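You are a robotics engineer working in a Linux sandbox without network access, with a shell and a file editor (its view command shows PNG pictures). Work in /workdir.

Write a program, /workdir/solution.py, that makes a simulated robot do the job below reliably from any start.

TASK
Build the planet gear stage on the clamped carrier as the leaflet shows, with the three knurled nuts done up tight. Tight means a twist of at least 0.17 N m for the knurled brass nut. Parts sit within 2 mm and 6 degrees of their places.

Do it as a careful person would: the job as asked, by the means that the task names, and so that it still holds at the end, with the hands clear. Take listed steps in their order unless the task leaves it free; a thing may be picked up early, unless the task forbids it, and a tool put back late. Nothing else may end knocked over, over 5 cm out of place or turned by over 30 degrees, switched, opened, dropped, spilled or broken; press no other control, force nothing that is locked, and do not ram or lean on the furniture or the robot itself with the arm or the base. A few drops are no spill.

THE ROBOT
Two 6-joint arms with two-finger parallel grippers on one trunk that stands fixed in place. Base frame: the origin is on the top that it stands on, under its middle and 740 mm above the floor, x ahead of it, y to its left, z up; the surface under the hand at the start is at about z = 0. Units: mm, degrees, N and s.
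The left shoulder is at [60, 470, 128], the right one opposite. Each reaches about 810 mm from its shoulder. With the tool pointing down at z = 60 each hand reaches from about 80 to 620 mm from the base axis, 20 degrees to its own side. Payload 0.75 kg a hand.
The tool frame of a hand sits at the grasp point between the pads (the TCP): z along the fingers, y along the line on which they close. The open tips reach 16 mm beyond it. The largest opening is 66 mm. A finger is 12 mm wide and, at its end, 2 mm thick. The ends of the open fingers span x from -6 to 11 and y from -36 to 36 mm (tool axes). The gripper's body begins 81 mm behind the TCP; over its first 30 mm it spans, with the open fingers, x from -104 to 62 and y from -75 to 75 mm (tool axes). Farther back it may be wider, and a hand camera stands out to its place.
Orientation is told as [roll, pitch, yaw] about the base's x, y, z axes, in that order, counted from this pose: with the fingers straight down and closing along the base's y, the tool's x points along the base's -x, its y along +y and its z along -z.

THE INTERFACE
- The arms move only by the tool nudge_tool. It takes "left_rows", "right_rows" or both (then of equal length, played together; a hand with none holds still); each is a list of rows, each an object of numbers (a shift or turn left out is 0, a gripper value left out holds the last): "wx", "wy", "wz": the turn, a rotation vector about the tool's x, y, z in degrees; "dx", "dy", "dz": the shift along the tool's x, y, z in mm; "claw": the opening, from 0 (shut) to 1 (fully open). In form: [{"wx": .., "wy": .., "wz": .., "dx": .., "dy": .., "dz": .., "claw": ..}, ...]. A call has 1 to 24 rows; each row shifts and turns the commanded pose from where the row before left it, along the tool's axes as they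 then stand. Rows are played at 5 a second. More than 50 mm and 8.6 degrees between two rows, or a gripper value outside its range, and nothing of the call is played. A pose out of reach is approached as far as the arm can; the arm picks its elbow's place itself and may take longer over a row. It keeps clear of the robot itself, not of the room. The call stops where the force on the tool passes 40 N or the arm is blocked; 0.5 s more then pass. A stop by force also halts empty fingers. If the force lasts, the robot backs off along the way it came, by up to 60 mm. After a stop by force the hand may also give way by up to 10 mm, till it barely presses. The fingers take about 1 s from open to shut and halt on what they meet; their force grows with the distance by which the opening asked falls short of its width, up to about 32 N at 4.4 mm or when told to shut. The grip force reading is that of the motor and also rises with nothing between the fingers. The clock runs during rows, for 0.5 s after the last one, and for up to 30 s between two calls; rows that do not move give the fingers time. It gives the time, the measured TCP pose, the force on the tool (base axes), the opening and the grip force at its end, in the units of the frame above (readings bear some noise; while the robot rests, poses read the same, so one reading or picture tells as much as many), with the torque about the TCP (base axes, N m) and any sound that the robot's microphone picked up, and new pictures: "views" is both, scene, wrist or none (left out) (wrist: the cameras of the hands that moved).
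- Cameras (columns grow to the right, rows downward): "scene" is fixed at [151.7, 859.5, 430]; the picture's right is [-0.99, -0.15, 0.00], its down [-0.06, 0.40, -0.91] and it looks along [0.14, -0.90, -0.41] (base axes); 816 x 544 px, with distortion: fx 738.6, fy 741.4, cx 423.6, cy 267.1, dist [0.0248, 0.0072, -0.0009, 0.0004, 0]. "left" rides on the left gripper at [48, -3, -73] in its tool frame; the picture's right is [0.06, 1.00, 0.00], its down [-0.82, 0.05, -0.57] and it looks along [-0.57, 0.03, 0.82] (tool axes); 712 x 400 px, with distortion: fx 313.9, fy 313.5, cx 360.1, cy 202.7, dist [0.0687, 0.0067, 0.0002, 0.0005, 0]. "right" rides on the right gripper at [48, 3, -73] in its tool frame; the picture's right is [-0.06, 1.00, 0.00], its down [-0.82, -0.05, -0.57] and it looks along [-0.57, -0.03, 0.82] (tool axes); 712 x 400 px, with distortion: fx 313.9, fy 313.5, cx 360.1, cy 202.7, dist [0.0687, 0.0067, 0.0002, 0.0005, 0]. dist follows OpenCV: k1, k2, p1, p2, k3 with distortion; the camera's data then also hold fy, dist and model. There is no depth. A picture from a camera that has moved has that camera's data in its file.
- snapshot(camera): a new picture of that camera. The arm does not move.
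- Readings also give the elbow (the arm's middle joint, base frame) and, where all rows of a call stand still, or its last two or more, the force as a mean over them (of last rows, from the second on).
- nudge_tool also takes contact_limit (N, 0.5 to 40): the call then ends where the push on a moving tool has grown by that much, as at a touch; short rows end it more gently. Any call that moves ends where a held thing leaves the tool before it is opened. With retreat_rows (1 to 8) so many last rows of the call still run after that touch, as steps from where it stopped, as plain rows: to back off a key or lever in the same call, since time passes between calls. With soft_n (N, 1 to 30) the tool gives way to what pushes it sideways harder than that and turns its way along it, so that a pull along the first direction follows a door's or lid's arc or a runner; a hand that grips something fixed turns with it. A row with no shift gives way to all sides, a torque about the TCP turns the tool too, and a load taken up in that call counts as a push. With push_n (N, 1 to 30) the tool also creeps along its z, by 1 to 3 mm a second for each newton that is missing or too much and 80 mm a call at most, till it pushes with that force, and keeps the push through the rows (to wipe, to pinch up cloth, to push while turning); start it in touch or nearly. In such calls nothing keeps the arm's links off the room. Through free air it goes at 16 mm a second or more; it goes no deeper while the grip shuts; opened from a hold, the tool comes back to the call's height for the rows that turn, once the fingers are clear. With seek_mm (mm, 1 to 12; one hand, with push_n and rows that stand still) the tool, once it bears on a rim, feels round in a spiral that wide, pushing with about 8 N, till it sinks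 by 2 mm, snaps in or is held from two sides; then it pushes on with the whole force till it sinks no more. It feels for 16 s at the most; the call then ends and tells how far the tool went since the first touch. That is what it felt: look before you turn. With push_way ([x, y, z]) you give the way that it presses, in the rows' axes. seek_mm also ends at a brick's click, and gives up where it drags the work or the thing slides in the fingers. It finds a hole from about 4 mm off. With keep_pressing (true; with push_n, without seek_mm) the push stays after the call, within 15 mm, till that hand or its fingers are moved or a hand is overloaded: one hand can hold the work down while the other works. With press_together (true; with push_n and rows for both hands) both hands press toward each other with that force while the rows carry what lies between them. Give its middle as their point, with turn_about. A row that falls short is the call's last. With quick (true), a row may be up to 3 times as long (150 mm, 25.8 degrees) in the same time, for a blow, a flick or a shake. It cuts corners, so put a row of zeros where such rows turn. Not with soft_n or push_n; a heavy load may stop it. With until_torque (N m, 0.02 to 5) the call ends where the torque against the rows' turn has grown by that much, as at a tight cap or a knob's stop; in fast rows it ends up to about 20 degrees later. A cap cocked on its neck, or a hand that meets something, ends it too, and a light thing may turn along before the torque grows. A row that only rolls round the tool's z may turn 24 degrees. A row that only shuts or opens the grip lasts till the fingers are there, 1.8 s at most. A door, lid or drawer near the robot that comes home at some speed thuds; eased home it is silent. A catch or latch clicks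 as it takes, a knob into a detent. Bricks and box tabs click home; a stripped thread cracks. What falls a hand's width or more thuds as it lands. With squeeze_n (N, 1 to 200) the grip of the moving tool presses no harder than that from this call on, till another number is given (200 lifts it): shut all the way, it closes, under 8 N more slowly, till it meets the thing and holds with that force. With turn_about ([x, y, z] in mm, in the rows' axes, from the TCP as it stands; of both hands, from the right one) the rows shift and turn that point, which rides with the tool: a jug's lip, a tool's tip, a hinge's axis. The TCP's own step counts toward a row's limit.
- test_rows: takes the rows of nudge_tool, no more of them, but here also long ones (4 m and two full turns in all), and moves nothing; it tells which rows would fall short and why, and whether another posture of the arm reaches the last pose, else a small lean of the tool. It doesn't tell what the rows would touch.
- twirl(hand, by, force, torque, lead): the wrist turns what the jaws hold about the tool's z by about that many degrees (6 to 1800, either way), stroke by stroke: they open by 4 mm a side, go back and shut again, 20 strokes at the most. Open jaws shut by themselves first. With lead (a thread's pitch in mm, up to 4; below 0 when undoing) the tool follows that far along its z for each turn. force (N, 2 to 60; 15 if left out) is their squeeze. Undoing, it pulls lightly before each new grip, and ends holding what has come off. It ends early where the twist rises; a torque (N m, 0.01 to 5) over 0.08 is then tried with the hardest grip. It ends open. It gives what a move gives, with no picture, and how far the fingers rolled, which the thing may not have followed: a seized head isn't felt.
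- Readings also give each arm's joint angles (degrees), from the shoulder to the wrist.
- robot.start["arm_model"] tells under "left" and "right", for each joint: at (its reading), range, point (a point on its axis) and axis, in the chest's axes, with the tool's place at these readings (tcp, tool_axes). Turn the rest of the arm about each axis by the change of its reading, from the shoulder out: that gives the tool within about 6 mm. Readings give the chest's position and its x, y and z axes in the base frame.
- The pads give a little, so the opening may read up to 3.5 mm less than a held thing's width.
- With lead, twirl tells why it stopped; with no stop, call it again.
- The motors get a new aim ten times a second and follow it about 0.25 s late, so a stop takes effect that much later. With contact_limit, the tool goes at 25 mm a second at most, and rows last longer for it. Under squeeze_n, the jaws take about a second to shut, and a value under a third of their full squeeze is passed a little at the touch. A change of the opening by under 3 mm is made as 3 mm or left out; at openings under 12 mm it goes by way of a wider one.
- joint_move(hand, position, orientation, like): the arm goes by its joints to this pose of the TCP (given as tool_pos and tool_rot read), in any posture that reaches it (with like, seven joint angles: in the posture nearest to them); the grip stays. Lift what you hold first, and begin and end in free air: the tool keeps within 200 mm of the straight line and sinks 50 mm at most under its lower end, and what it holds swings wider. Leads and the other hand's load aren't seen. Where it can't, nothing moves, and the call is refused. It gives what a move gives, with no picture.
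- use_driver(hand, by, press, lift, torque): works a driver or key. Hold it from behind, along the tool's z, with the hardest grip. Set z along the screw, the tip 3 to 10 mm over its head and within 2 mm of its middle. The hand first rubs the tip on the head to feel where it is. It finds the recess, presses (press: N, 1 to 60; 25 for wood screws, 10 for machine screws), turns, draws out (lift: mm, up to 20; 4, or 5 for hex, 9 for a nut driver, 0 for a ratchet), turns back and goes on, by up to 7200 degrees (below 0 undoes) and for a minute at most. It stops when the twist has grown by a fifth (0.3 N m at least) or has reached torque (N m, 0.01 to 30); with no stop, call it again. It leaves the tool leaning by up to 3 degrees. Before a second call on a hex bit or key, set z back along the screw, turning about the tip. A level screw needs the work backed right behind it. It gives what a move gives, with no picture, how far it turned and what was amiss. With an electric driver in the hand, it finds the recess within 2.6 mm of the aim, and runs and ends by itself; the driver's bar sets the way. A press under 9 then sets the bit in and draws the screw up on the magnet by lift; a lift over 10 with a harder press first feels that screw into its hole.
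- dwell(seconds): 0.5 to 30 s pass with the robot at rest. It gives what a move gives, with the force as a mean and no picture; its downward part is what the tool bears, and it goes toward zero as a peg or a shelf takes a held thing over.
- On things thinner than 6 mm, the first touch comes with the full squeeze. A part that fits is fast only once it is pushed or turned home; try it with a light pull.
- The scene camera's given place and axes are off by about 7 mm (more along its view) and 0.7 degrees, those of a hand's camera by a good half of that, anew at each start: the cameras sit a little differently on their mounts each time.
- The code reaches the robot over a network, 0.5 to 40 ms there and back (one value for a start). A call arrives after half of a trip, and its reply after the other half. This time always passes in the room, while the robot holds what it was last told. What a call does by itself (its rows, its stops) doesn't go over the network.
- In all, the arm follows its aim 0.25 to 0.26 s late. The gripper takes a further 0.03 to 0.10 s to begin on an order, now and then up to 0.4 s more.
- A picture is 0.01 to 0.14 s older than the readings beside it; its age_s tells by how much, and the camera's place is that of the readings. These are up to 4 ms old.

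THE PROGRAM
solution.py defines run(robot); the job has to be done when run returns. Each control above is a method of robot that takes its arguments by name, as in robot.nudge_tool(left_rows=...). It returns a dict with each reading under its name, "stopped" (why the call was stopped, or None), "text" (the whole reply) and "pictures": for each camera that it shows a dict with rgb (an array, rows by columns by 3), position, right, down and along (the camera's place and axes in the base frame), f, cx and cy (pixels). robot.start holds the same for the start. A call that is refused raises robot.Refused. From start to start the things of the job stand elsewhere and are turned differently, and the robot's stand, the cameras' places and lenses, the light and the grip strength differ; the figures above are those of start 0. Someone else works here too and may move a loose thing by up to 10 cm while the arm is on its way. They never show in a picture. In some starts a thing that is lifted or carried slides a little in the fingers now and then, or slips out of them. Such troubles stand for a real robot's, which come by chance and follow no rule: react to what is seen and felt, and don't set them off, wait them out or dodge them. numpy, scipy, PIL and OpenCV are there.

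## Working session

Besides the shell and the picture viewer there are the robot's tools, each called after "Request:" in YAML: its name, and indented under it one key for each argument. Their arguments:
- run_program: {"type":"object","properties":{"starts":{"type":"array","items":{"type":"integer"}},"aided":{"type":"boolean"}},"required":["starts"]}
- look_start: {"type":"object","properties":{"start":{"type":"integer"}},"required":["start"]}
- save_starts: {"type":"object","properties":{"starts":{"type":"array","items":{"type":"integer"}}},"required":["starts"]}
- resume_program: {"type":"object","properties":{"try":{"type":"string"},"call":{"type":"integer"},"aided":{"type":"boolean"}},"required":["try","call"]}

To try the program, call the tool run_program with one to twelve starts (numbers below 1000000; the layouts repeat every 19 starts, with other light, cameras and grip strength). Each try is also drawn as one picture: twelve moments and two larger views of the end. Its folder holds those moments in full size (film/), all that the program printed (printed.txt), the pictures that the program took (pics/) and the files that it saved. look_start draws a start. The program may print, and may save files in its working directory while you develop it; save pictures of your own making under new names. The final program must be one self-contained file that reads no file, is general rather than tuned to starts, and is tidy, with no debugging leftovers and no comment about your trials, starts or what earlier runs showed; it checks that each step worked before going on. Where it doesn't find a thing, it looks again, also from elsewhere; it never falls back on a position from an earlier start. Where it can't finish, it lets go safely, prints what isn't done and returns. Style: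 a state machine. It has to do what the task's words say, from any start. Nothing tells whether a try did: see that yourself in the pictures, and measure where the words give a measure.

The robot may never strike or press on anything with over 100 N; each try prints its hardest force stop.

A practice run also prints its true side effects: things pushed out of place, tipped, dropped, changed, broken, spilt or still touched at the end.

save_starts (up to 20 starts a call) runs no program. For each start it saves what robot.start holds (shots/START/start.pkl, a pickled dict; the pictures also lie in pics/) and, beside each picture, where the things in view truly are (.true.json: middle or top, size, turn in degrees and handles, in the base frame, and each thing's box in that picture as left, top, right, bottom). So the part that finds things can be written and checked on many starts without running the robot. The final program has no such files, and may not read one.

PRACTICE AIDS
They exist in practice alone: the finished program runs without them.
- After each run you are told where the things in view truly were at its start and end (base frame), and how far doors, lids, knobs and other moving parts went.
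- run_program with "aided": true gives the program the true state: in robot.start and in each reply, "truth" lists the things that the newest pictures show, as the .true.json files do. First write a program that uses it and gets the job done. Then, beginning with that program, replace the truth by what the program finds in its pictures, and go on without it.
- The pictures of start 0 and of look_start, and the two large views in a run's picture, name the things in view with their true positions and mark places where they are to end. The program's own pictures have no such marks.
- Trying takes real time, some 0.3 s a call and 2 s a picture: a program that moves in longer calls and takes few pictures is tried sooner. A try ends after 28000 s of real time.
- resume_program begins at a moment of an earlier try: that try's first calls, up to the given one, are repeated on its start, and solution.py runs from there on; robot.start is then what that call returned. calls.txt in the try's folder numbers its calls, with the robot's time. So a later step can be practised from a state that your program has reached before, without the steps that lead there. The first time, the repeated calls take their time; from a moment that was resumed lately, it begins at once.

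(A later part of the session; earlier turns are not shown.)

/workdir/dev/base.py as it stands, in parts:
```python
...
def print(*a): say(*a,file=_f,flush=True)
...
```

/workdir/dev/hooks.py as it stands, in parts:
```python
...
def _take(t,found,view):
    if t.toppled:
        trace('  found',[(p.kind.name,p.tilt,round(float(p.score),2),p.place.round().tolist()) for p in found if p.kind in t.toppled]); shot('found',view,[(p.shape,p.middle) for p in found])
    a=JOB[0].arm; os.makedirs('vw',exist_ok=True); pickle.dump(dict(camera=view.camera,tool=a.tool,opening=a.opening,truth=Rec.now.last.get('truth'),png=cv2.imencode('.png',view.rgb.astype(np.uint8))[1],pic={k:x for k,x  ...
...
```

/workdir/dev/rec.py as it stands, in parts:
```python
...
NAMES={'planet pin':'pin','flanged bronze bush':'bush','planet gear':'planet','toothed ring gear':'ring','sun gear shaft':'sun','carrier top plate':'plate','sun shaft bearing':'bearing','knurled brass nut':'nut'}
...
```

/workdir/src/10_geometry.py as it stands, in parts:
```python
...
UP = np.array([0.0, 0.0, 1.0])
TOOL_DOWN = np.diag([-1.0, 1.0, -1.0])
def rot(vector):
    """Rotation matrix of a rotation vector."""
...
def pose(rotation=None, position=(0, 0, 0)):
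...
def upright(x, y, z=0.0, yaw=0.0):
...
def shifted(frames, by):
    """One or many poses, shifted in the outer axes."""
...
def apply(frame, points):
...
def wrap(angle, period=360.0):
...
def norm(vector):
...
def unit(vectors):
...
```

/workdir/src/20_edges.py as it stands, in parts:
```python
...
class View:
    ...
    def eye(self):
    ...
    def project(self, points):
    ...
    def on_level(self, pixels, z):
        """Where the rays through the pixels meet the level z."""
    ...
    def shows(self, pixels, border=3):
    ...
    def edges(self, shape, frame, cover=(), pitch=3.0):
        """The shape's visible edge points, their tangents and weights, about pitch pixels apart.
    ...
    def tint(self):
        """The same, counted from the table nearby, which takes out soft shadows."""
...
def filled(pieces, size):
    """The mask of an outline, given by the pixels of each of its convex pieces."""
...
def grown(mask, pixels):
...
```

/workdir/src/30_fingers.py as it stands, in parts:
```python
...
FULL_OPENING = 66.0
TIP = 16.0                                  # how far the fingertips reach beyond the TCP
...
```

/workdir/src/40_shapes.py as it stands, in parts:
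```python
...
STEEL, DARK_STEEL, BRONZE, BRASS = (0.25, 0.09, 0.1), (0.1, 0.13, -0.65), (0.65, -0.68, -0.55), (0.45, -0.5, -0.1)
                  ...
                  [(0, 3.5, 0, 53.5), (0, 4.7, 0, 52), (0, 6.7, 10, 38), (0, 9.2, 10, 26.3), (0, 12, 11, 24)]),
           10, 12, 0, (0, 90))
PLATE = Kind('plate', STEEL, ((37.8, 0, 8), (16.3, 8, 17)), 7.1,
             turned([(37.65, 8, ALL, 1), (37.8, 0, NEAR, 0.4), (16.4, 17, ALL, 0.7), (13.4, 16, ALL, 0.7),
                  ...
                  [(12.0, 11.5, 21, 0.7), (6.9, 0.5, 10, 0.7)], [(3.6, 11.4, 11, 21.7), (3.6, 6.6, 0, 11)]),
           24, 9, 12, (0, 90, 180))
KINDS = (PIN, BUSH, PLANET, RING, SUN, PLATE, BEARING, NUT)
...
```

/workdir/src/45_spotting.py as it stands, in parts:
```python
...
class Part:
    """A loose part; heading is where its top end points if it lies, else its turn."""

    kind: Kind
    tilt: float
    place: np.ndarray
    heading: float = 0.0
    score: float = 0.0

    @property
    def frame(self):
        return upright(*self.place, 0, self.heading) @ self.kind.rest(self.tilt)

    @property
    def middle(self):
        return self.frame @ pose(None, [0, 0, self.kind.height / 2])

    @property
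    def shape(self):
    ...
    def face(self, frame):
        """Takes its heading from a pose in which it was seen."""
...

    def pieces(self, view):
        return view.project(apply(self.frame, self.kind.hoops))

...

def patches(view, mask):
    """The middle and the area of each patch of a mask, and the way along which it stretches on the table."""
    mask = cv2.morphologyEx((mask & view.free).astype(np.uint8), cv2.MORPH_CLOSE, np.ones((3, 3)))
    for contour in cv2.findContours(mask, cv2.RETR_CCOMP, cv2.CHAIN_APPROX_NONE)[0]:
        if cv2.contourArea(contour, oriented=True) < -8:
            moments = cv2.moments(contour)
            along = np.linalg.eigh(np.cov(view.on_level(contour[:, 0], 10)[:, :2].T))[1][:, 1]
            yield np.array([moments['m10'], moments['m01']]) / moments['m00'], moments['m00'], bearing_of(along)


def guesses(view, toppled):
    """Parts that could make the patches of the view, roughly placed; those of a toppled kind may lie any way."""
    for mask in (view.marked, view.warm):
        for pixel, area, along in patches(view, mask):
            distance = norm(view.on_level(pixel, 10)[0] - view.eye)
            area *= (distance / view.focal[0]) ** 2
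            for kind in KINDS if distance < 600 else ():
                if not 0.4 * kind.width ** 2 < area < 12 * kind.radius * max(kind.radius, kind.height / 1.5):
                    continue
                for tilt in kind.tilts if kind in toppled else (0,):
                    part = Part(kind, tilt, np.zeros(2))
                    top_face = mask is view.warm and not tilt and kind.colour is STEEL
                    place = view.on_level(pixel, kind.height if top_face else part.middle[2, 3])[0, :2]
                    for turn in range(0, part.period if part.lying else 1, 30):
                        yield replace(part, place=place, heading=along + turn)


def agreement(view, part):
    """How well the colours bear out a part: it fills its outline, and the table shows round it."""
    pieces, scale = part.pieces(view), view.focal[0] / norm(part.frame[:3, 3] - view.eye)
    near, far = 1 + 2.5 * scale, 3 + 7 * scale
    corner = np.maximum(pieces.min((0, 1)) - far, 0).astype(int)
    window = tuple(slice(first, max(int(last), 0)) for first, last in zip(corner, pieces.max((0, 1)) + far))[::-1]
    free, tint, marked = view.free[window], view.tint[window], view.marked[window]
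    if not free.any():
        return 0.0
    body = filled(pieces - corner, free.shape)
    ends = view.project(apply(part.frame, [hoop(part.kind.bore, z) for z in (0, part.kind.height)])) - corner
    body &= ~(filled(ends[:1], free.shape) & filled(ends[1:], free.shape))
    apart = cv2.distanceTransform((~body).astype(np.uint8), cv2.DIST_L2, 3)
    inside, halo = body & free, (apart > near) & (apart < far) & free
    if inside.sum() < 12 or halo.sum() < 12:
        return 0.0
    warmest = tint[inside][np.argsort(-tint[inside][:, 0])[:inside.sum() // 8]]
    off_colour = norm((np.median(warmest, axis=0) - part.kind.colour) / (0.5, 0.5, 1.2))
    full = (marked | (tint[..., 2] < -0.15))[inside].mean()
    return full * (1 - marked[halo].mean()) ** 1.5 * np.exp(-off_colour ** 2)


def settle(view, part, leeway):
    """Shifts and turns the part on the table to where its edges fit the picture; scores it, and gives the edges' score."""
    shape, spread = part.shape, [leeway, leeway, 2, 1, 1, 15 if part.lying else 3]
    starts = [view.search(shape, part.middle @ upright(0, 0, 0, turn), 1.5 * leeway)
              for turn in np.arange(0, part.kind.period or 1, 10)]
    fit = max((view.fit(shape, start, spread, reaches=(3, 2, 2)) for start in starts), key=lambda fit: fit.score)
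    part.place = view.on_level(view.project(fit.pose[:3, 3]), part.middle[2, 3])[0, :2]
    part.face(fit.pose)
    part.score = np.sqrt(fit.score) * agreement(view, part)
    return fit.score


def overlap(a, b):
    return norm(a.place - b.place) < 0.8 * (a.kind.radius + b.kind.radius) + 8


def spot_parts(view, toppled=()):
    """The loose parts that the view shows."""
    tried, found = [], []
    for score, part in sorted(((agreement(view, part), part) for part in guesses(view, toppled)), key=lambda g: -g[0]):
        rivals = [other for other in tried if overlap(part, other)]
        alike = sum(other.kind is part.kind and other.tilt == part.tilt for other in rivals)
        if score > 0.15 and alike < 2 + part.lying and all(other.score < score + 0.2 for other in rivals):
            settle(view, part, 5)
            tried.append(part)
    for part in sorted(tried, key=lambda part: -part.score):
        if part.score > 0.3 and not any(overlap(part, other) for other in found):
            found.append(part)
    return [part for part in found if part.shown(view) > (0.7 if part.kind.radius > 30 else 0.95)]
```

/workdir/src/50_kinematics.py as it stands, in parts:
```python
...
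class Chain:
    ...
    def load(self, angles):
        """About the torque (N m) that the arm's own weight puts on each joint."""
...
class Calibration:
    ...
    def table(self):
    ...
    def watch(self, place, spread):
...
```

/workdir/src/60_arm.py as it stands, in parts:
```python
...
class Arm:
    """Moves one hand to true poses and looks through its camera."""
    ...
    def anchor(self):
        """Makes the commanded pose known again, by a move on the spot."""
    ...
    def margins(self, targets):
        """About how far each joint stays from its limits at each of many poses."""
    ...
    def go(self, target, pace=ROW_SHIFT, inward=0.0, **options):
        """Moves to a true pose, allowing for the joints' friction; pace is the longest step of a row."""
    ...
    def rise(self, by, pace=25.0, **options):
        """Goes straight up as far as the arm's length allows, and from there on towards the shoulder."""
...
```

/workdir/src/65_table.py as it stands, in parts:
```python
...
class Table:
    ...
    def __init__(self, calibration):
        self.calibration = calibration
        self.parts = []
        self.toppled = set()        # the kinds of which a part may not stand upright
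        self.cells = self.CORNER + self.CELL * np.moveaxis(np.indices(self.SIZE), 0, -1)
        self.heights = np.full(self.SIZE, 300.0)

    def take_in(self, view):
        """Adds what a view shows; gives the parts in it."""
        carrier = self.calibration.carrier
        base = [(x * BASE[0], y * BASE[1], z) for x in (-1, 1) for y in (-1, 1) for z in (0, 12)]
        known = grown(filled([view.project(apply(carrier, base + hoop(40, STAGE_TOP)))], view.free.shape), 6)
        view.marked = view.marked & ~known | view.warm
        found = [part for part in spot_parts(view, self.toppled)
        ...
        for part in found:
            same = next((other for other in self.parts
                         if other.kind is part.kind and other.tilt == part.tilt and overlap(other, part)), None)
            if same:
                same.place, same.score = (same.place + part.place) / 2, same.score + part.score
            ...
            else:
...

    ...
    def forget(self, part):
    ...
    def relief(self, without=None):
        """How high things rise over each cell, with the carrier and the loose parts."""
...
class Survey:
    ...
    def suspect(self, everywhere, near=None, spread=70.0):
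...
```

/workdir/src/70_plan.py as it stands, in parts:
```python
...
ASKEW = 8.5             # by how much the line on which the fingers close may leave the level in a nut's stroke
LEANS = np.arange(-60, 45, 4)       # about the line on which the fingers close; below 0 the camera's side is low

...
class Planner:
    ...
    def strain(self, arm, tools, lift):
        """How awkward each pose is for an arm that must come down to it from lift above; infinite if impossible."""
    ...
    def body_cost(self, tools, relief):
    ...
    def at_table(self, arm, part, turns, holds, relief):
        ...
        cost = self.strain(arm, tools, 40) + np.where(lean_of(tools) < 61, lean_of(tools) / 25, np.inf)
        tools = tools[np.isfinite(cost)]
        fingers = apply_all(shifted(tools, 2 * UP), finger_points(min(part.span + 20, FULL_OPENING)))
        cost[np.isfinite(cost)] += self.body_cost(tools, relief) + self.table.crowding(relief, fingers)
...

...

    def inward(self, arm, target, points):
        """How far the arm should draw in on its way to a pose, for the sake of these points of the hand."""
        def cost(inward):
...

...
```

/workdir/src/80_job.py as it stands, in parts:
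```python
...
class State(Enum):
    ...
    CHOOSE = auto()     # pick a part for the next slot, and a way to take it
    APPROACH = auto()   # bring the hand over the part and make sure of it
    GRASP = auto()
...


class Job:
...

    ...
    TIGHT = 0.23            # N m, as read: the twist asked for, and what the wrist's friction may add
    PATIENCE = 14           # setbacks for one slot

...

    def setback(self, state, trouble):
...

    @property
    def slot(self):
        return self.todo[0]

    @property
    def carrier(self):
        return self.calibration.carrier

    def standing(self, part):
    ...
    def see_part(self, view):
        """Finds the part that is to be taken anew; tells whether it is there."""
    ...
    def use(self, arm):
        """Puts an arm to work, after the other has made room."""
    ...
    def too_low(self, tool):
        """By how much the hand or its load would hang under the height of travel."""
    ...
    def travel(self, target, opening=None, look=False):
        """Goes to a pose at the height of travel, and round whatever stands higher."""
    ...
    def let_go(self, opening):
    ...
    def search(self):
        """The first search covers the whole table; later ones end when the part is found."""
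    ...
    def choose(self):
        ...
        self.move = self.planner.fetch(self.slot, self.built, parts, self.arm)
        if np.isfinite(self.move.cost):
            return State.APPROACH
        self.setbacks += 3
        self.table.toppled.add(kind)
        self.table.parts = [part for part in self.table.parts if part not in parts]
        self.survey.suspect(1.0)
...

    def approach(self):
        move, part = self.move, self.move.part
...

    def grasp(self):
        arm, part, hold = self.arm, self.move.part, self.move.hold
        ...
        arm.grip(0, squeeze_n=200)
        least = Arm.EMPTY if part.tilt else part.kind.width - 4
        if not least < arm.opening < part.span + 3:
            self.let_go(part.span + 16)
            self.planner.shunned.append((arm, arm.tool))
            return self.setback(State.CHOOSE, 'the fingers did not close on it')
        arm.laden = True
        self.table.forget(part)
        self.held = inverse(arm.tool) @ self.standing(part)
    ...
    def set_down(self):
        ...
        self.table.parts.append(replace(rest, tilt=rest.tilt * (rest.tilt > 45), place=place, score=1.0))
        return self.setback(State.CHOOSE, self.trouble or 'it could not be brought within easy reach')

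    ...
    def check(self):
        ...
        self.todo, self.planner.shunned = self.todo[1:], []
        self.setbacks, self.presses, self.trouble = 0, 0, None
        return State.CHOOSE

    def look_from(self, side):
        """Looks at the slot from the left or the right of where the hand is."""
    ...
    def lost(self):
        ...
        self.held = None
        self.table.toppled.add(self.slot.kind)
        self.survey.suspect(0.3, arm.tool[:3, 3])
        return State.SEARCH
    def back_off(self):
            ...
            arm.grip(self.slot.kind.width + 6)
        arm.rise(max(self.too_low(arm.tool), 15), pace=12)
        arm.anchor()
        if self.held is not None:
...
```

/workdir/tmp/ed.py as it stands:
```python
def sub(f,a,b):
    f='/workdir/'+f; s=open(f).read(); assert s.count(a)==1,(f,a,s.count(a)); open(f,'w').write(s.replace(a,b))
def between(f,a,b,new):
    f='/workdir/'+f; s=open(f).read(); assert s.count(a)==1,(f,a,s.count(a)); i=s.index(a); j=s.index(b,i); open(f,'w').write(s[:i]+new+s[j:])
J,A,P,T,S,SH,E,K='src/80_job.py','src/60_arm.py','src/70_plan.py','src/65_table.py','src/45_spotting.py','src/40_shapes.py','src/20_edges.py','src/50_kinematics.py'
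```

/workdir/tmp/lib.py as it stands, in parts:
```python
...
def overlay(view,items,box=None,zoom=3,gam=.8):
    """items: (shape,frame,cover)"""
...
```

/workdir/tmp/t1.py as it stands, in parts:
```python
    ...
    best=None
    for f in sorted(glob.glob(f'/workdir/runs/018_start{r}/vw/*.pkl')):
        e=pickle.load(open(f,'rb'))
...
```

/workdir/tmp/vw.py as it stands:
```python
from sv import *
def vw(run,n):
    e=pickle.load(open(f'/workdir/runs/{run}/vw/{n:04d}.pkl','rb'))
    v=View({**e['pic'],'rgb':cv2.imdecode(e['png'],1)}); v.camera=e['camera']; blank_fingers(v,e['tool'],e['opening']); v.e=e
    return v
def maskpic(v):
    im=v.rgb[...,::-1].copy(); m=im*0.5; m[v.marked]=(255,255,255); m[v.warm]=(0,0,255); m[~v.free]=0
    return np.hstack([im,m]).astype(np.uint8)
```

View /workdir/tmp/a.png

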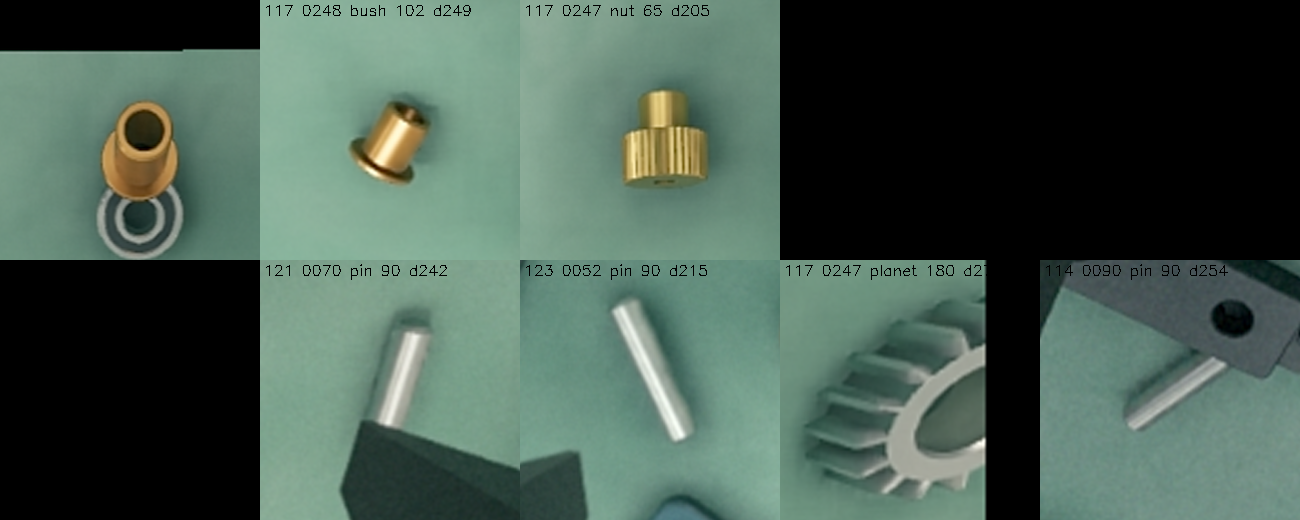

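```bash
cd /workdir; cat > tmp/e1.py <<'E'
from ed import *
sub(SH,"10, 12, 0, (0, 90))\nPLATE","10, 12, 0, (0, 90, 107))\nPLATE")
sub(SH,"24, 9, 12, (0, 90, 180))","24, 9, 12, (0, 90, 65, 180))")
sub(S,"""    score: float = 0.0

""","""    score: float = 0.0
    inspected: bool = False

""")
sub(S,"""    @property
    def period(self):
        \"\"\"The change""","""    @property
    def width(self):
        \"\"\"Between the fingers that hold it.\"\"\"
        return 2 * self.kind.profile[0][0] if self.tilt == 180 else self.kind.width

    @property
    def period(self):
        \"\"\"The change""")
sub(S,"""    def pieces(self, view):""","""    def resembles(self, other):
        return ((self.kind, self.tilt) == (other.kind, other.tilt) and overlap(self, other)
                and not (self.lying and abs(wrap(self.heading - other.heading, self.period)) > 45))

    def pieces(self, view):""")
sub(S,"""        alike = sum(other.kind is part.kind and other.tilt == part.tilt for other in rivals)
        if score > 0.15 and alike < 2 + part.lying and all(other.score < score + 0.2 for other in rivals):""",
"""        if score > 0.15 and sum(map(part.resembles, rivals)) < 2 and all(other.score < score + 0.2 for other in rivals):""")
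sub(T,"""            same = next((other for other in self.parts
                         if other.kind is part.kind and other.tilt == part.tilt and overlap(other, part)), None)
""","""            same = next(filter(part.resembles, self.parts), None)
""")
sub(P,"""    def inward(self, arm, target, points):""","""    def overlook(self, place, active):
        \"\"\"The arm and the pose from which a camera looks down on a place from near, and as steeply as it can.\"\"\"
        turns = np.array([rot([0, 0, heading]) @ TOOL_DOWN @ rot([0, lean, 0])
                          for heading in range(0, 360, 15) for lean in range(-40, 31, 10)])
        slant, options = np.degrees(np.arccos(-(turns @ GAZE)[:, 2])), []
        for arm in self.arms:
            tools = np.array([pose(turn, place - turn @ (arm.mount[:3, 3] + 200 * GAZE)) for turn in turns])
            costs = self.strain(arm, tools, 0) / 2 + self.body_cost(tools, self.table.relief()) + slant / 10
            options.append((costs.min() + 0.7 * (arm is not active), arm, tools[costs.argmin()]))
        return min(options, key=lambda option: option[0])[1:]

    def inward(self, arm, target, points):""")
sub(P,"""LEANS = np""","""HOVER = pose(None, [0, 0, -110])    # from where the hand makes sure of a part, counted from where it takes it
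GAZE = unit(np.array([-0.45, 0, 1]))    # a line of sight of the hand's camera that passes between the fingers
LEANS = np""")
sub(P,"""        tools = tools[np.isfinite(cost)]
        fingers""","""        cost[np.delete(arm.margins(tools @ HOVER), 2, axis=-1).min(-1) < 1] = np.inf
        tools = tools[np.isfinite(cost)]
        fingers""")
sub(J,"""    APPROACH = auto() ""","""    INSPECT = auto()    # look straight down on a toppled part, to see how it lies
    APPROACH = auto() """)
sub(J,"""        if np.isfinite(self.move.cost):
            return State.APPROACH
""","""        if np.isfinite(self.move.cost):
            return State.INSPECT if self.move.part.tilt and not self.move.part.inspected else State.APPROACH
""")
between(J,"    def approach(self):","    def grasp(self):",'''    def inspect(self):
        part = self.move.part
        arm, tool = self.planner.overlook(part.middle[:3, 3], self.arm)
        self.use(arm)
        self.travel(tool, opening=FULL_OPENING, look=True)
        self.table.forget(part)
        for seen in self.table.take_in(arm.view()):
            if seen.kind is part.kind and norm(seen.place - part.place) < 40:
                self.table.forget(seen)
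                self.table.parts.append(replace(seen, score=2.0, inspected=True))
                return self.setback(State.CHOOSE, 'it could not be stood up')
        return self.missing('it was not where it had been seen')

    def approach(self):
        move, part = self.move, self.move.part
        self.use(move.arm)
        self.travel(self.grasp_pose @ HOVER @ pose(None, [30 * part.lying, 0, 0]), opening=FULL_OPENING, look=True)
        view = self.arm.view()
        if not (part.inspected or self.confirms(view)):
            return self.missing('it was not where it had been seen')
        self.calibration.watch(part.place, 5)
        self.see_part(view)
        over = apply(part.frame, part.kind.hoops)[..., 2].max() - apply(self.grasp_pose, [3, 0, TIP])[2] + 10
        self.arm.go(shifted(self.grasp_pose, over * UP), pace=25, opening=part.span + 24, look=True)
        return State.GRASP if self.see_part(self.arm.view()) else self.missing('it was not where it had been seen')

    def confirms(self, view):
        """Whether the view shows the part that is to be taken, rather than nothing or something else."""
        part = self.move.part
        seen = [other for other in self.table.take_in(view) if overlap(other, part)]
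        fits = settle(view, part, 8) > 0.35 or any(map(part.resembles, seen))
        return fits and all(part.resembles(other) or other.score < max(part.score + 0.15, 0.45) for other in seen)

    def missing(self, trouble):
        """The part is not where, or not as, it was seen."""
        part = self.move.part
        self.table.parts = [other for other in self.table.parts if not part.resembles(other)]
        self.table.toppled = {part.kind}
        self.planner.shunned.append((self.move.arm, self.grasp_pose))
        self.survey.suspect(0.3, part.place)
        return self.setback(State.SEARCH, trouble)

''')
between(J,"        least = Arm.EMPTY","        arm.laden = True\n        self.table.forget",'''        if not part.width - 4 < arm.opening < part.width + 3:
            self.let_go(part.span + 16)
            return self.missing('the fingers did not close on it')
''')
sub(J,"        self.table.toppled.add(kind)\n","        self.table.toppled = {kind}\n")
sub(J,"        self.table.toppled.add(self.slot.kind)\n","        self.table.toppled = {self.slot.kind}\n")
sub(J,"""        self.planner.shunned.append((arm, arm.tool))
        if self.held is None and arm.opening""","""        self.planner.shunned.append((arm, self.grasp_pose if self.resume is State.APPROACH else arm.tool))
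        if self.held is None and arm.opening""")
sub(J,"""        arm.rise(max(self.too_low(arm.tool), 15), pace=12)
        arm.anchor()""","""        if self.too_low(arm.tool) > -15:
            arm.rise(self.too_low(arm.tool) + 20, pace=12)
        arm.anchor()""")
sub(J,"PATIENCE = 14 ","PATIENCE = 24 ")
sub(J,"""        self.setbacks += 3
""","""        self.setbacks += 5
""")
sub(J,"""return self.setback(State.CHOOSE, self.trouble or 'it could not be brought within easy reach')""","""return self.setback(State.CHOOSE, 'it could not be set down so that a hand can fit it')""")
E
cd tmp; python e1.py; cat > t3.py <<'E'
from vw import *
import time
# detection of toppled parts against the truth
for run in sorted(glob.glob('/workdir/runs/'+sys.argv[1])):
    for f in sorted(glob.glob(run+'/vw/*.pkl')):
        e=pickle.load(open(f,'rb')); v=None
        for t in e['truth'] or []:
            if t['name'] in NAMES and t['tilt']>20 and NAMES[t['name']]!='planet':
                v=v or vw(run.split('/')[-1],int(f[-8:-4])); c=np.array(t['centre'],float); d=norm(c-v.eye)
                if d>330 or not v.shows(v.project(np.array([c+(a,b,0) for a in(-18,18) for b in(-18,18)])),5).all(): continue
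                k=K[NAMES[t['name']]]; t0=time.time()
                F=[p for p in spot_parts(v,{k}) if norm(p.place-c[:2])<30]
                print(run[-3:],f[-8:-4],k.name,t['tilt'],'yaw',t['yaw'],'d%.0f sl%.0f'%(d,np.degrees(np.arccos((v.eye-c)[2]/d))),[(p.kind.name,p.tilt,round(float(p.score),2),(p.place-c[:2]).round().tolist(),round(wrap(p.heading))) for p in F],'%.1fs'%(time.time()-t0))
E
python t3.py '018_*'
```

```text
114 0043 pin 90 yaw 68.0 d317 sl46 [('pin', 90, 0.43, [3.0, -1.0], 158)] 1.9s
114 0090 pin 90 yaw 68.0 d254 sl35 [] 1.5s
114 0126 sun 90 yaw -126.0 d324 sl14 [('sun', 90, 0.58, [4.0, 1.0], 137)] 3.5s
114 0127 sun 90 yaw -126.0 d216 sl54 [('sun', 90, 0.5, [-5.0, 6.0], 137)] 2.1s
117 0068 pin 90 yaw 82.0 d203 sl6 [('pin', 90, 0.54, [3.0, 4.0], 174)] 0.8s
117 0167 bush 34 yaw 72.0 d321 sl14 [('bush', 180, 0.41, [25.0, -8.0], 160)] 1.2s
117 0167 sun 90 yaw -4.0 d320 sl12 [('sun', 107, 0.55, [5.0, -0.0], -95)] 2.5s
117 0168 bush 34 yaw 72.0 d236 sl55 [] 1.0s
117 0168 sun 90 yaw -4.0 d222 sl52 [('sun', 90, 0.58, [3.0, -7.0], -94)] 2.3s
117 0183 nut 65 yaw 56.0 d253 sl21 [('nut', 65, 0.71, [3.0, -1.0], -29)] 2.0s
117 0206 bush 34 yaw 72.0 d257 sl40 [('bush', 180, 0.41, [17.0, -15.0], 138)] 1.3s
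117 0206 nut 65 yaw 56.0 d293 sl47 [('nut', 65, 0.66, [1.0, -5.0], 106)] 1.5s
117 0220 nut 65 yaw 56.0 d222 sl29 [('nut', 65, 0.66, [5.0, 2.0], -33)] 1.1s
117 0229 nut 65 yaw 56.0 d206 sl22 [('bearing', 0, 0.74, [-27.0, -14.0], 131), ('nut', 0, 0.54, [2.0, 1.0], -161)] 0.7s
117 0247 nut 65 yaw 56.0 d205 sl12 [('nut', 65, 0.71, [4.0, 2.0], -28)] 1.2s
117 0248 bush 102 yaw 59.0 d249 sl33 [('bush', 101, 0.7, [3.0, 1.0], 150)] 1.0s
117 0248 nut 65 yaw 56.0 d311 sl48 [('nut', 65, 0.66, [3.0, 1.0], 170)] 1.8s
123 0052 pin 90 yaw 150.0 d215 sl15 [('pin', 90, 0.34, [6.0, 3.0], 55)] 1.4s
123 0132 sun 108 yaw 42.0 d327 sl20 [('sun', 107, 0.52, [10.0, 9.0], -32)] 3.0s
123 0134 sun 108 yaw 42.0 d323 sl20 [('sun', 107, 0.47, [10.0, 9.0], -34)] 3.4s
123 0147 pin 90 yaw 150.0 d329 sl13 [('pin', 90, 0.62, [5.0, 2.0], 62)] 2.2s
123 0153 sun 108 yaw 42.0 d215 sl53 [('sun', 90, 0.62, [16.0, -4.0], -29)] 2.2s
123 0167 sun 108 yaw 44.0 d225 sl58 [('sun', 90, 0.63, [21.0, -5.0], -29)] 1.8s
123 0181 sun 108 yaw 44.0 d219 sl67 [('sun', 90, 0.6, [28.0, -6.0], -28)] 1.5s
123 0188 sun 108 yaw 48.0 d215 sl47 [('sun', 107, 0.6, [15.0, 3.0], -24)] 2.3s
```

```bash
cd /workdir; rm -f tmp/a.png; cd tmp; cat > t4.py <<'E'
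from vw import *
out=[]
for r,n,name in [('114',126,'sun'),('117',167,'sun'),('123',132,'sun'),('123',153,'sun'),('123',188,'sun'),('123',52,'pin'),('117',68,'pin'),('117',229,'nut'),('117',247,'nut'),('117',248,'bush')]:
    v=vw('018_start'+r,n); t=[t for t in v.e['truth'] if NAMES.get(t['name'])==name and t['tilt']>40][0]; c=np.array(t['centre'],float)
    F=[p for p in spot_parts(v,{K[name]}) if norm(p.place-c[:2])<30]
    p=v.project(c); s=42*v.focal[0]/norm(c-v.eye)
    im=cv2.resize(overlay(v,[(q.shape,q.middle) for q in F],box=(p[0]-s,p[1]-s,p[0]+s,p[1]+s),zoom=280),(280,280)); cv2.putText(im,f'{r} {n} '+str([(q.tilt,round(float(q.score),2),round(float(agreement(v,q)),2)) for q in F]),(3,15),0,.5,(0,0,0)); out.append(im)
cv2.imwrite('a.png',np.vstack([np.hstack(out[:5]),np.hstack(out[5:])]))
E
python t4.py
```

```text
(no output)
```

View /workdir/tmp/a.png

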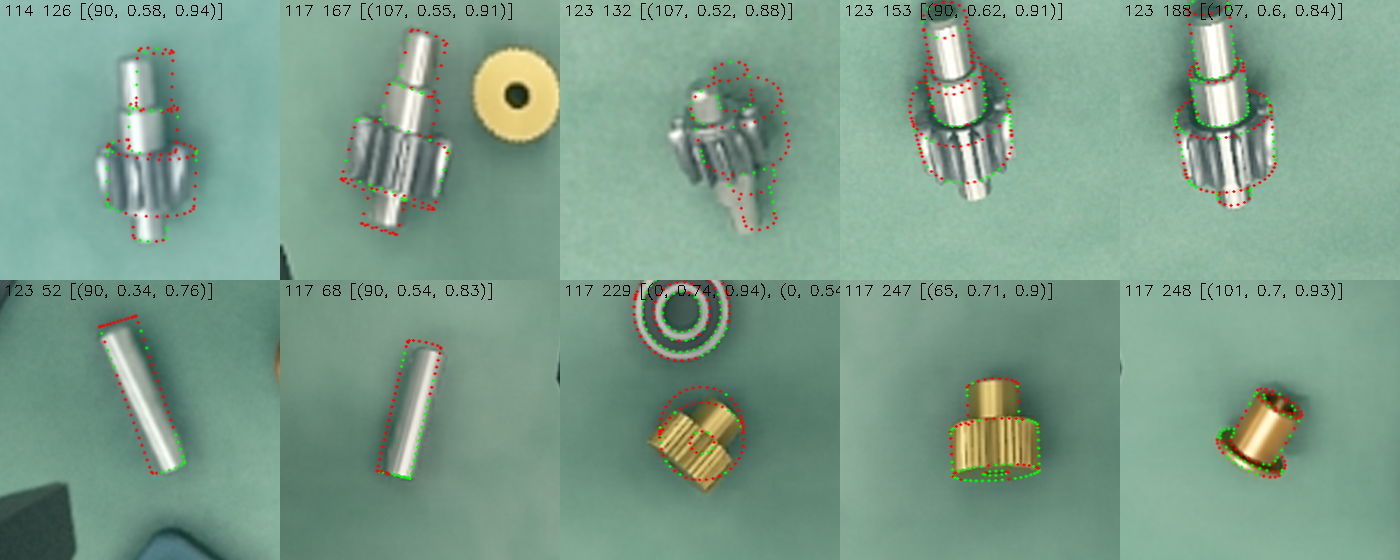

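```bash
cd /workdir; rm -f tmp/a.png; cd tmp; cat > t5.py <<'E'
from vw import *
rows=[[],[],[]]
for r,n,name in [('114',126,'sun'),('117',167,'sun'),('123',132,'sun'),('123',188,'sun'),('123',52,'pin'),('117',68,'pin'),('117',229,'nut')]:
    v=vw('018_start'+r,n); t=[t for t in v.e['truth'] if NAMES.get(t['name'])==name and t['tilt']>40][0]; c=np.array(t['centre'],float)
    p=v.project(c); s=42*v.focal[0]/norm(c-v.eye); box=(p[0]-s,p[1]-s,p[0]+s,p[1]+s); T=v.tint
    for row,img in zip(rows,(v.rgb.copy(),np.repeat(np.clip(60+T[...,:1]*600,0,255),3,2),np.clip(128+T*(400,400,150),0,255))):
        v.rgb=img.astype(np.float32); row.append(cv2.resize(overlay(v,[],box=box,zoom=200,gam=1),(200,200)))
cv2.imwrite('a.png',np.vstack([np.hstack(r) for r in rows]))
E
python t5.py
```

```text
(no output)
```

View /workdir/tmp/a.png

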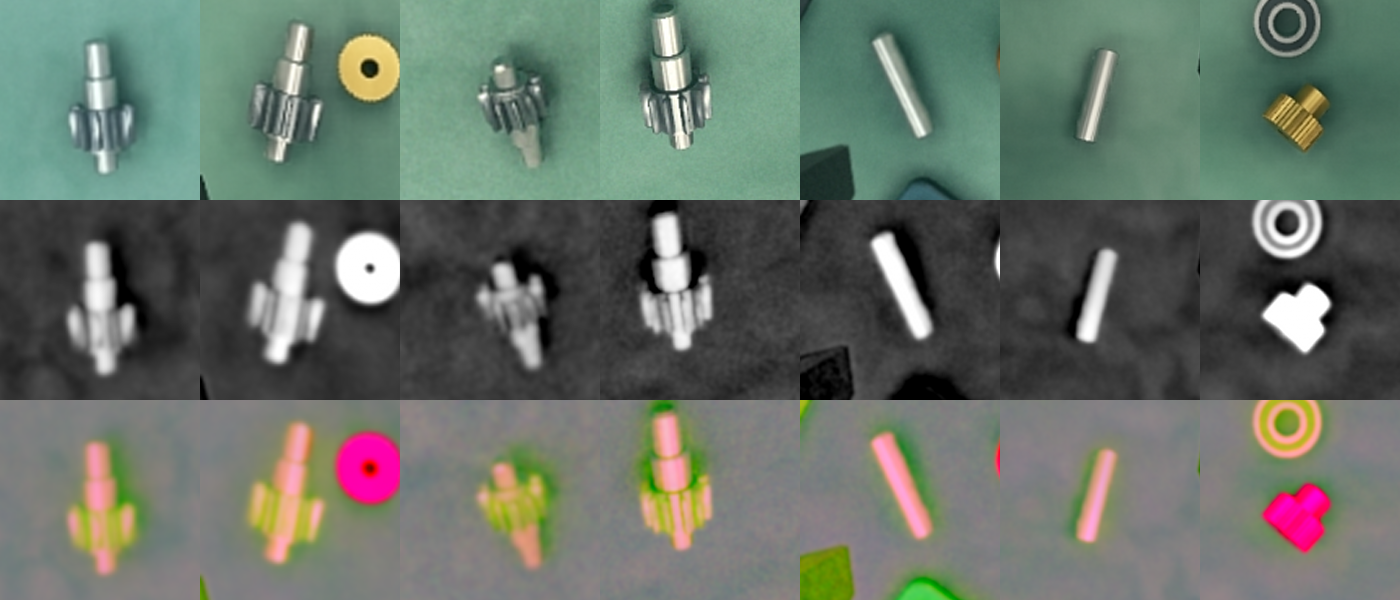

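```bash
cd /workdir; cat > tmp/e2.py <<'E'
from ed import *
between(S,"def patches(view, mask):","def agreement(view, part):",'''def patches(view, mask):
    """The middle and the area of each patch of a mask."""
    mask = cv2.morphologyEx((mask & view.free).astype(np.uint8), cv2.MORPH_CLOSE, np.ones((3, 3)))
    for contour in cv2.findContours(mask, cv2.RETR_CCOMP, cv2.CHAIN_APPROX_NONE)[0]:
        if cv2.contourArea(contour, oriented=True) < -8:
            moments = cv2.moments(contour)
            yield np.array([moments['m10'], moments['m01']]) / moments['m00'], moments['m00']


def guesses(view, toppled):
    """Parts that could make the patches of the view, roughly placed; those of the toppled kind may rest any way."""
    for mask in (view.marked, view.warm):
        for pixel, area in patches(view, mask):
            distance = norm(view.on_level(pixel, 10)[0] - view.eye)
            area *= (distance / view.focal[0]) ** 2
            for kind in KINDS if distance < 600 else ():
                if not 0.4 * kind.width ** 2 < area < 12 * kind.radius * max(kind.radius, kind.height / 1.5):
                    continue
                for tilt in kind.tilts if kind is toppled else (0,):
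                    part = Part(kind, tilt, np.zeros(2))
                    top_face = mask is view.warm and not tilt and kind.colour is STEEL
                    part.place = view.on_level(pixel, kind.height if top_face else part.middle[2, 3])[0, :2]
                    if not part.lying:
                        yield part
                    elif mask is view.warm:
                        yield max((cover(view, replace(part, heading=heading), 10) for heading in range(0, part.period, 20)),
                                  key=lambda part: part.score)


def cover(view, part, leeway):
    """The part, shifted to where its outline and the warm pixels overlap best; that share is its score."""
    pieces, scale = part.pieces(view), view.focal[0] / norm(part.middle[:3, 3] - view.eye)
    rim, span = int(2 + 4 * scale), int(1 + leeway * scale)
    corner = pieces.min((0, 1)).astype(int) - rim
    size = pieces.max((0, 1)).astype(int) + rim + 1 - corner
    body = filled(pieces - corner, size[::-1])
    free, redness = (cv2.warpAffine(layer, np.c_[np.eye(2), span - corner], size + 2 * span)
                     for layer in (view.free.astype(np.uint8), view.tint[..., 0]))
    warmth = np.clip(redness / (0.8 * part.kind.colour[0]), 0, 1) * free
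    both, inside, outside = (cv2.matchTemplate(layer.astype(np.float32), mask.astype(np.float32), cv2.TM_CCORR)
                             for layer, mask in ((warmth, body), (free, body), (warmth, grown(body, rim) & ~body)))
    share = both / (0.8 * inside + 0.2 * body.sum() + outside + 1)
    shift = np.array(np.unravel_index(share.argmax(), share.shape))[::-1] - span
    place = view.on_level(view.project(part.middle[:3, 3]) + shift, part.middle[2, 3])[0, :2]
    return replace(part, place=place, score=float(share.max()))


''')
between(S,"def settle(view, part, leeway):","def overlap(a, b):",'''def settle(view, part, leeway):
    """Shifts and turns the part on the table to where it fits the picture; scores it, and gives the fit's own score.

    The shiny sides of a lying part mirror the table, so it goes by its colour; a standing one goes by its edges.
    """
    if part.lying:
        for step in (12, 6, 3):
            fit = max((cover(view, replace(part, heading=part.heading + turn), leeway) for turn in (0, -step, step)),
                      key=lambda fit: fit.score)
            part.place, part.heading = fit.place, fit.heading
        part.score = fit.score ** 1.5 * agreement(view, part)
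        return fit.score
    starts = [view.search(part.shape, part.middle @ upright(0, 0, 0, turn), 1.5 * leeway)
              for turn in np.arange(0, part.period or 1, 10)]
    fit = max((view.fit(part.shape, start, [leeway, leeway, 2, 1, 1, 3], reaches=(3, 2, 2)) for start in starts),
              key=lambda fit: fit.score)
    part.place = view.on_level(view.project(fit.pose[:3, 3]), part.middle[2, 3])[0, :2]
    part.face(fit.pose)
    part.score = np.sqrt(fit.score) * agreement(view, part)
    return fit.score


''')
sub(S,"def spot_parts(view, toppled=()):","def spot_parts(view, toppled=None):")
sub(T,"self.toppled = set()        # the kinds of which a part may not stand upright","self.toppled = None         # the kind of which a part may not stand upright")
sub(J,"self.table.toppled = {part.kind}","self.table.toppled = part.kind")
sub(J,"self.table.toppled = {kind}","self.table.toppled = kind")
sub(J,"self.table.toppled = {self.slot.kind}","self.table.toppled = self.slot.kind")
sub(J,"""        self.setbacks, self.presses, self.trouble = 0, 0, None
""","""        self.setbacks, self.presses, self.trouble = 0, 0, None
        if self.todo and self.slot.kind is not slot.kind:
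            self.table.toppled = None
""")
sub('dev/hooks.py',"if p.kind in t.toppled]","if p.kind is t.toppled]")
E
cd tmp; python e2.py; sed -i 's/spot_parts(v,{k})/spot_parts(v,k)/' t3.py;  sed -i 's/{K\[name\]}/K[name]/' t4.py; python t3.py '018_*' | cut -c1-150; rm -f a.png; python t4.py
```

```text
114 0043 pin 90 yaw 68.0 d317 sl46 [] 1.9s
114 0090 pin 90 yaw 68.0 d254 sl35 [] 1.5s
114 0126 sun 90 yaw -126.0 d324 sl14 [('sun', 107, 0.46, [2.0, -2.0], 146)] 3.0s
114 0127 sun 90 yaw -126.0 d216 sl54 [('planet', 0, 0.48, [1.0, 2.0], 0)] 1.9s
117 0068 pin 90 yaw 82.0 d203 sl6 [('pin', 90, 0.46, [1.0, 1.0], -9)] 1.5s
117 0167 bush 34 yaw 72.0 d321 sl14 [('bush', 180, 0.41, [25.0, -8.0], 0)] 1.1s
117 0167 sun 90 yaw -4.0 d320 sl12 [('sun', 107, 0.6, [6.0, -1.0], -91)] 1.5s
117 0168 bush 34 yaw 72.0 d236 sl55 [] 1.1s
117 0168 sun 90 yaw -4.0 d222 sl52 [('sun', 107, 0.38, [4.0, 7.0], 89), ('pin', 0, 0.32, [2.0, -18.0], 0)] 1.5s
117 0183 nut 65 yaw 56.0 d253 sl21 [('nut', 65, 0.73, [2.0, -1.0], -26)] 1.7s
117 0206 bush 34 yaw 72.0 d257 sl40 [('bush', 180, 0.4, [17.0, -15.0], 0)] 1.3s
117 0206 nut 65 yaw 56.0 d293 sl47 [('nut', 65, 0.64, [4.0, 1.0], -29)] 1.4s
117 0220 nut 65 yaw 56.0 d222 sl29 [('nut', 65, 0.75, [5.0, 2.0], -29)] 1.0s
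117 0229 nut 65 yaw 56.0 d206 sl22 [('nut', 65, 0.77, [5.0, 3.0], -29), ('bearing', 0, 0.74, [-27.0, -14.0], 0)] 0.8s
117 0247 nut 65 yaw 56.0 d205 sl12 [('nut', 65, 0.73, [4.0, 2.0], -29)] 1.0s
117 0248 bush 102 yaw 59.0 d249 sl33 [('bush', 101, 0.61, [3.0, 1.0], 149)] 0.8s
117 0248 nut 65 yaw 56.0 d311 sl48 [('nut', 65, 0.58, [4.0, 1.0], -28)] 0.9s
123 0052 pin 90 yaw 150.0 d215 sl15 [('pin', 90, 0.51, [5.0, 2.0], 60)] 1.4s
123 0132 sun 108 yaw 42.0 d327 sl20 [('planet', 0, 0.47, [5.0, 12.0], 0)] 2.2s
123 0134 sun 108 yaw 42.0 d323 sl20 [('sun', 0, 0.41, [9.0, 11.0], 0)] 2.2s
123 0147 pin 90 yaw 150.0 d329 sl13 [('pin', 90, 0.6, [6.0, 2.0], 60)] 1.6s
123 0153 sun 108 yaw 42.0 d215 sl53 [('sun', 107, 0.39, [11.0, -1.0], -26)] 1.7s
123 0167 sun 108 yaw 44.0 d225 sl58 [('planet', 0, 0.4, [19.0, -2.0], 0)] 1.7s
123 0181 sun 108 yaw 44.0 d219 sl67 [('planet', 0, 0.43, [24.0, -3.0], 0)] 1.7s
123 0188 sun 108 yaw 48.0 d215 sl47 [('sun', 0, 0.48, [28.0, -4.0], 0)] 1.9s
```

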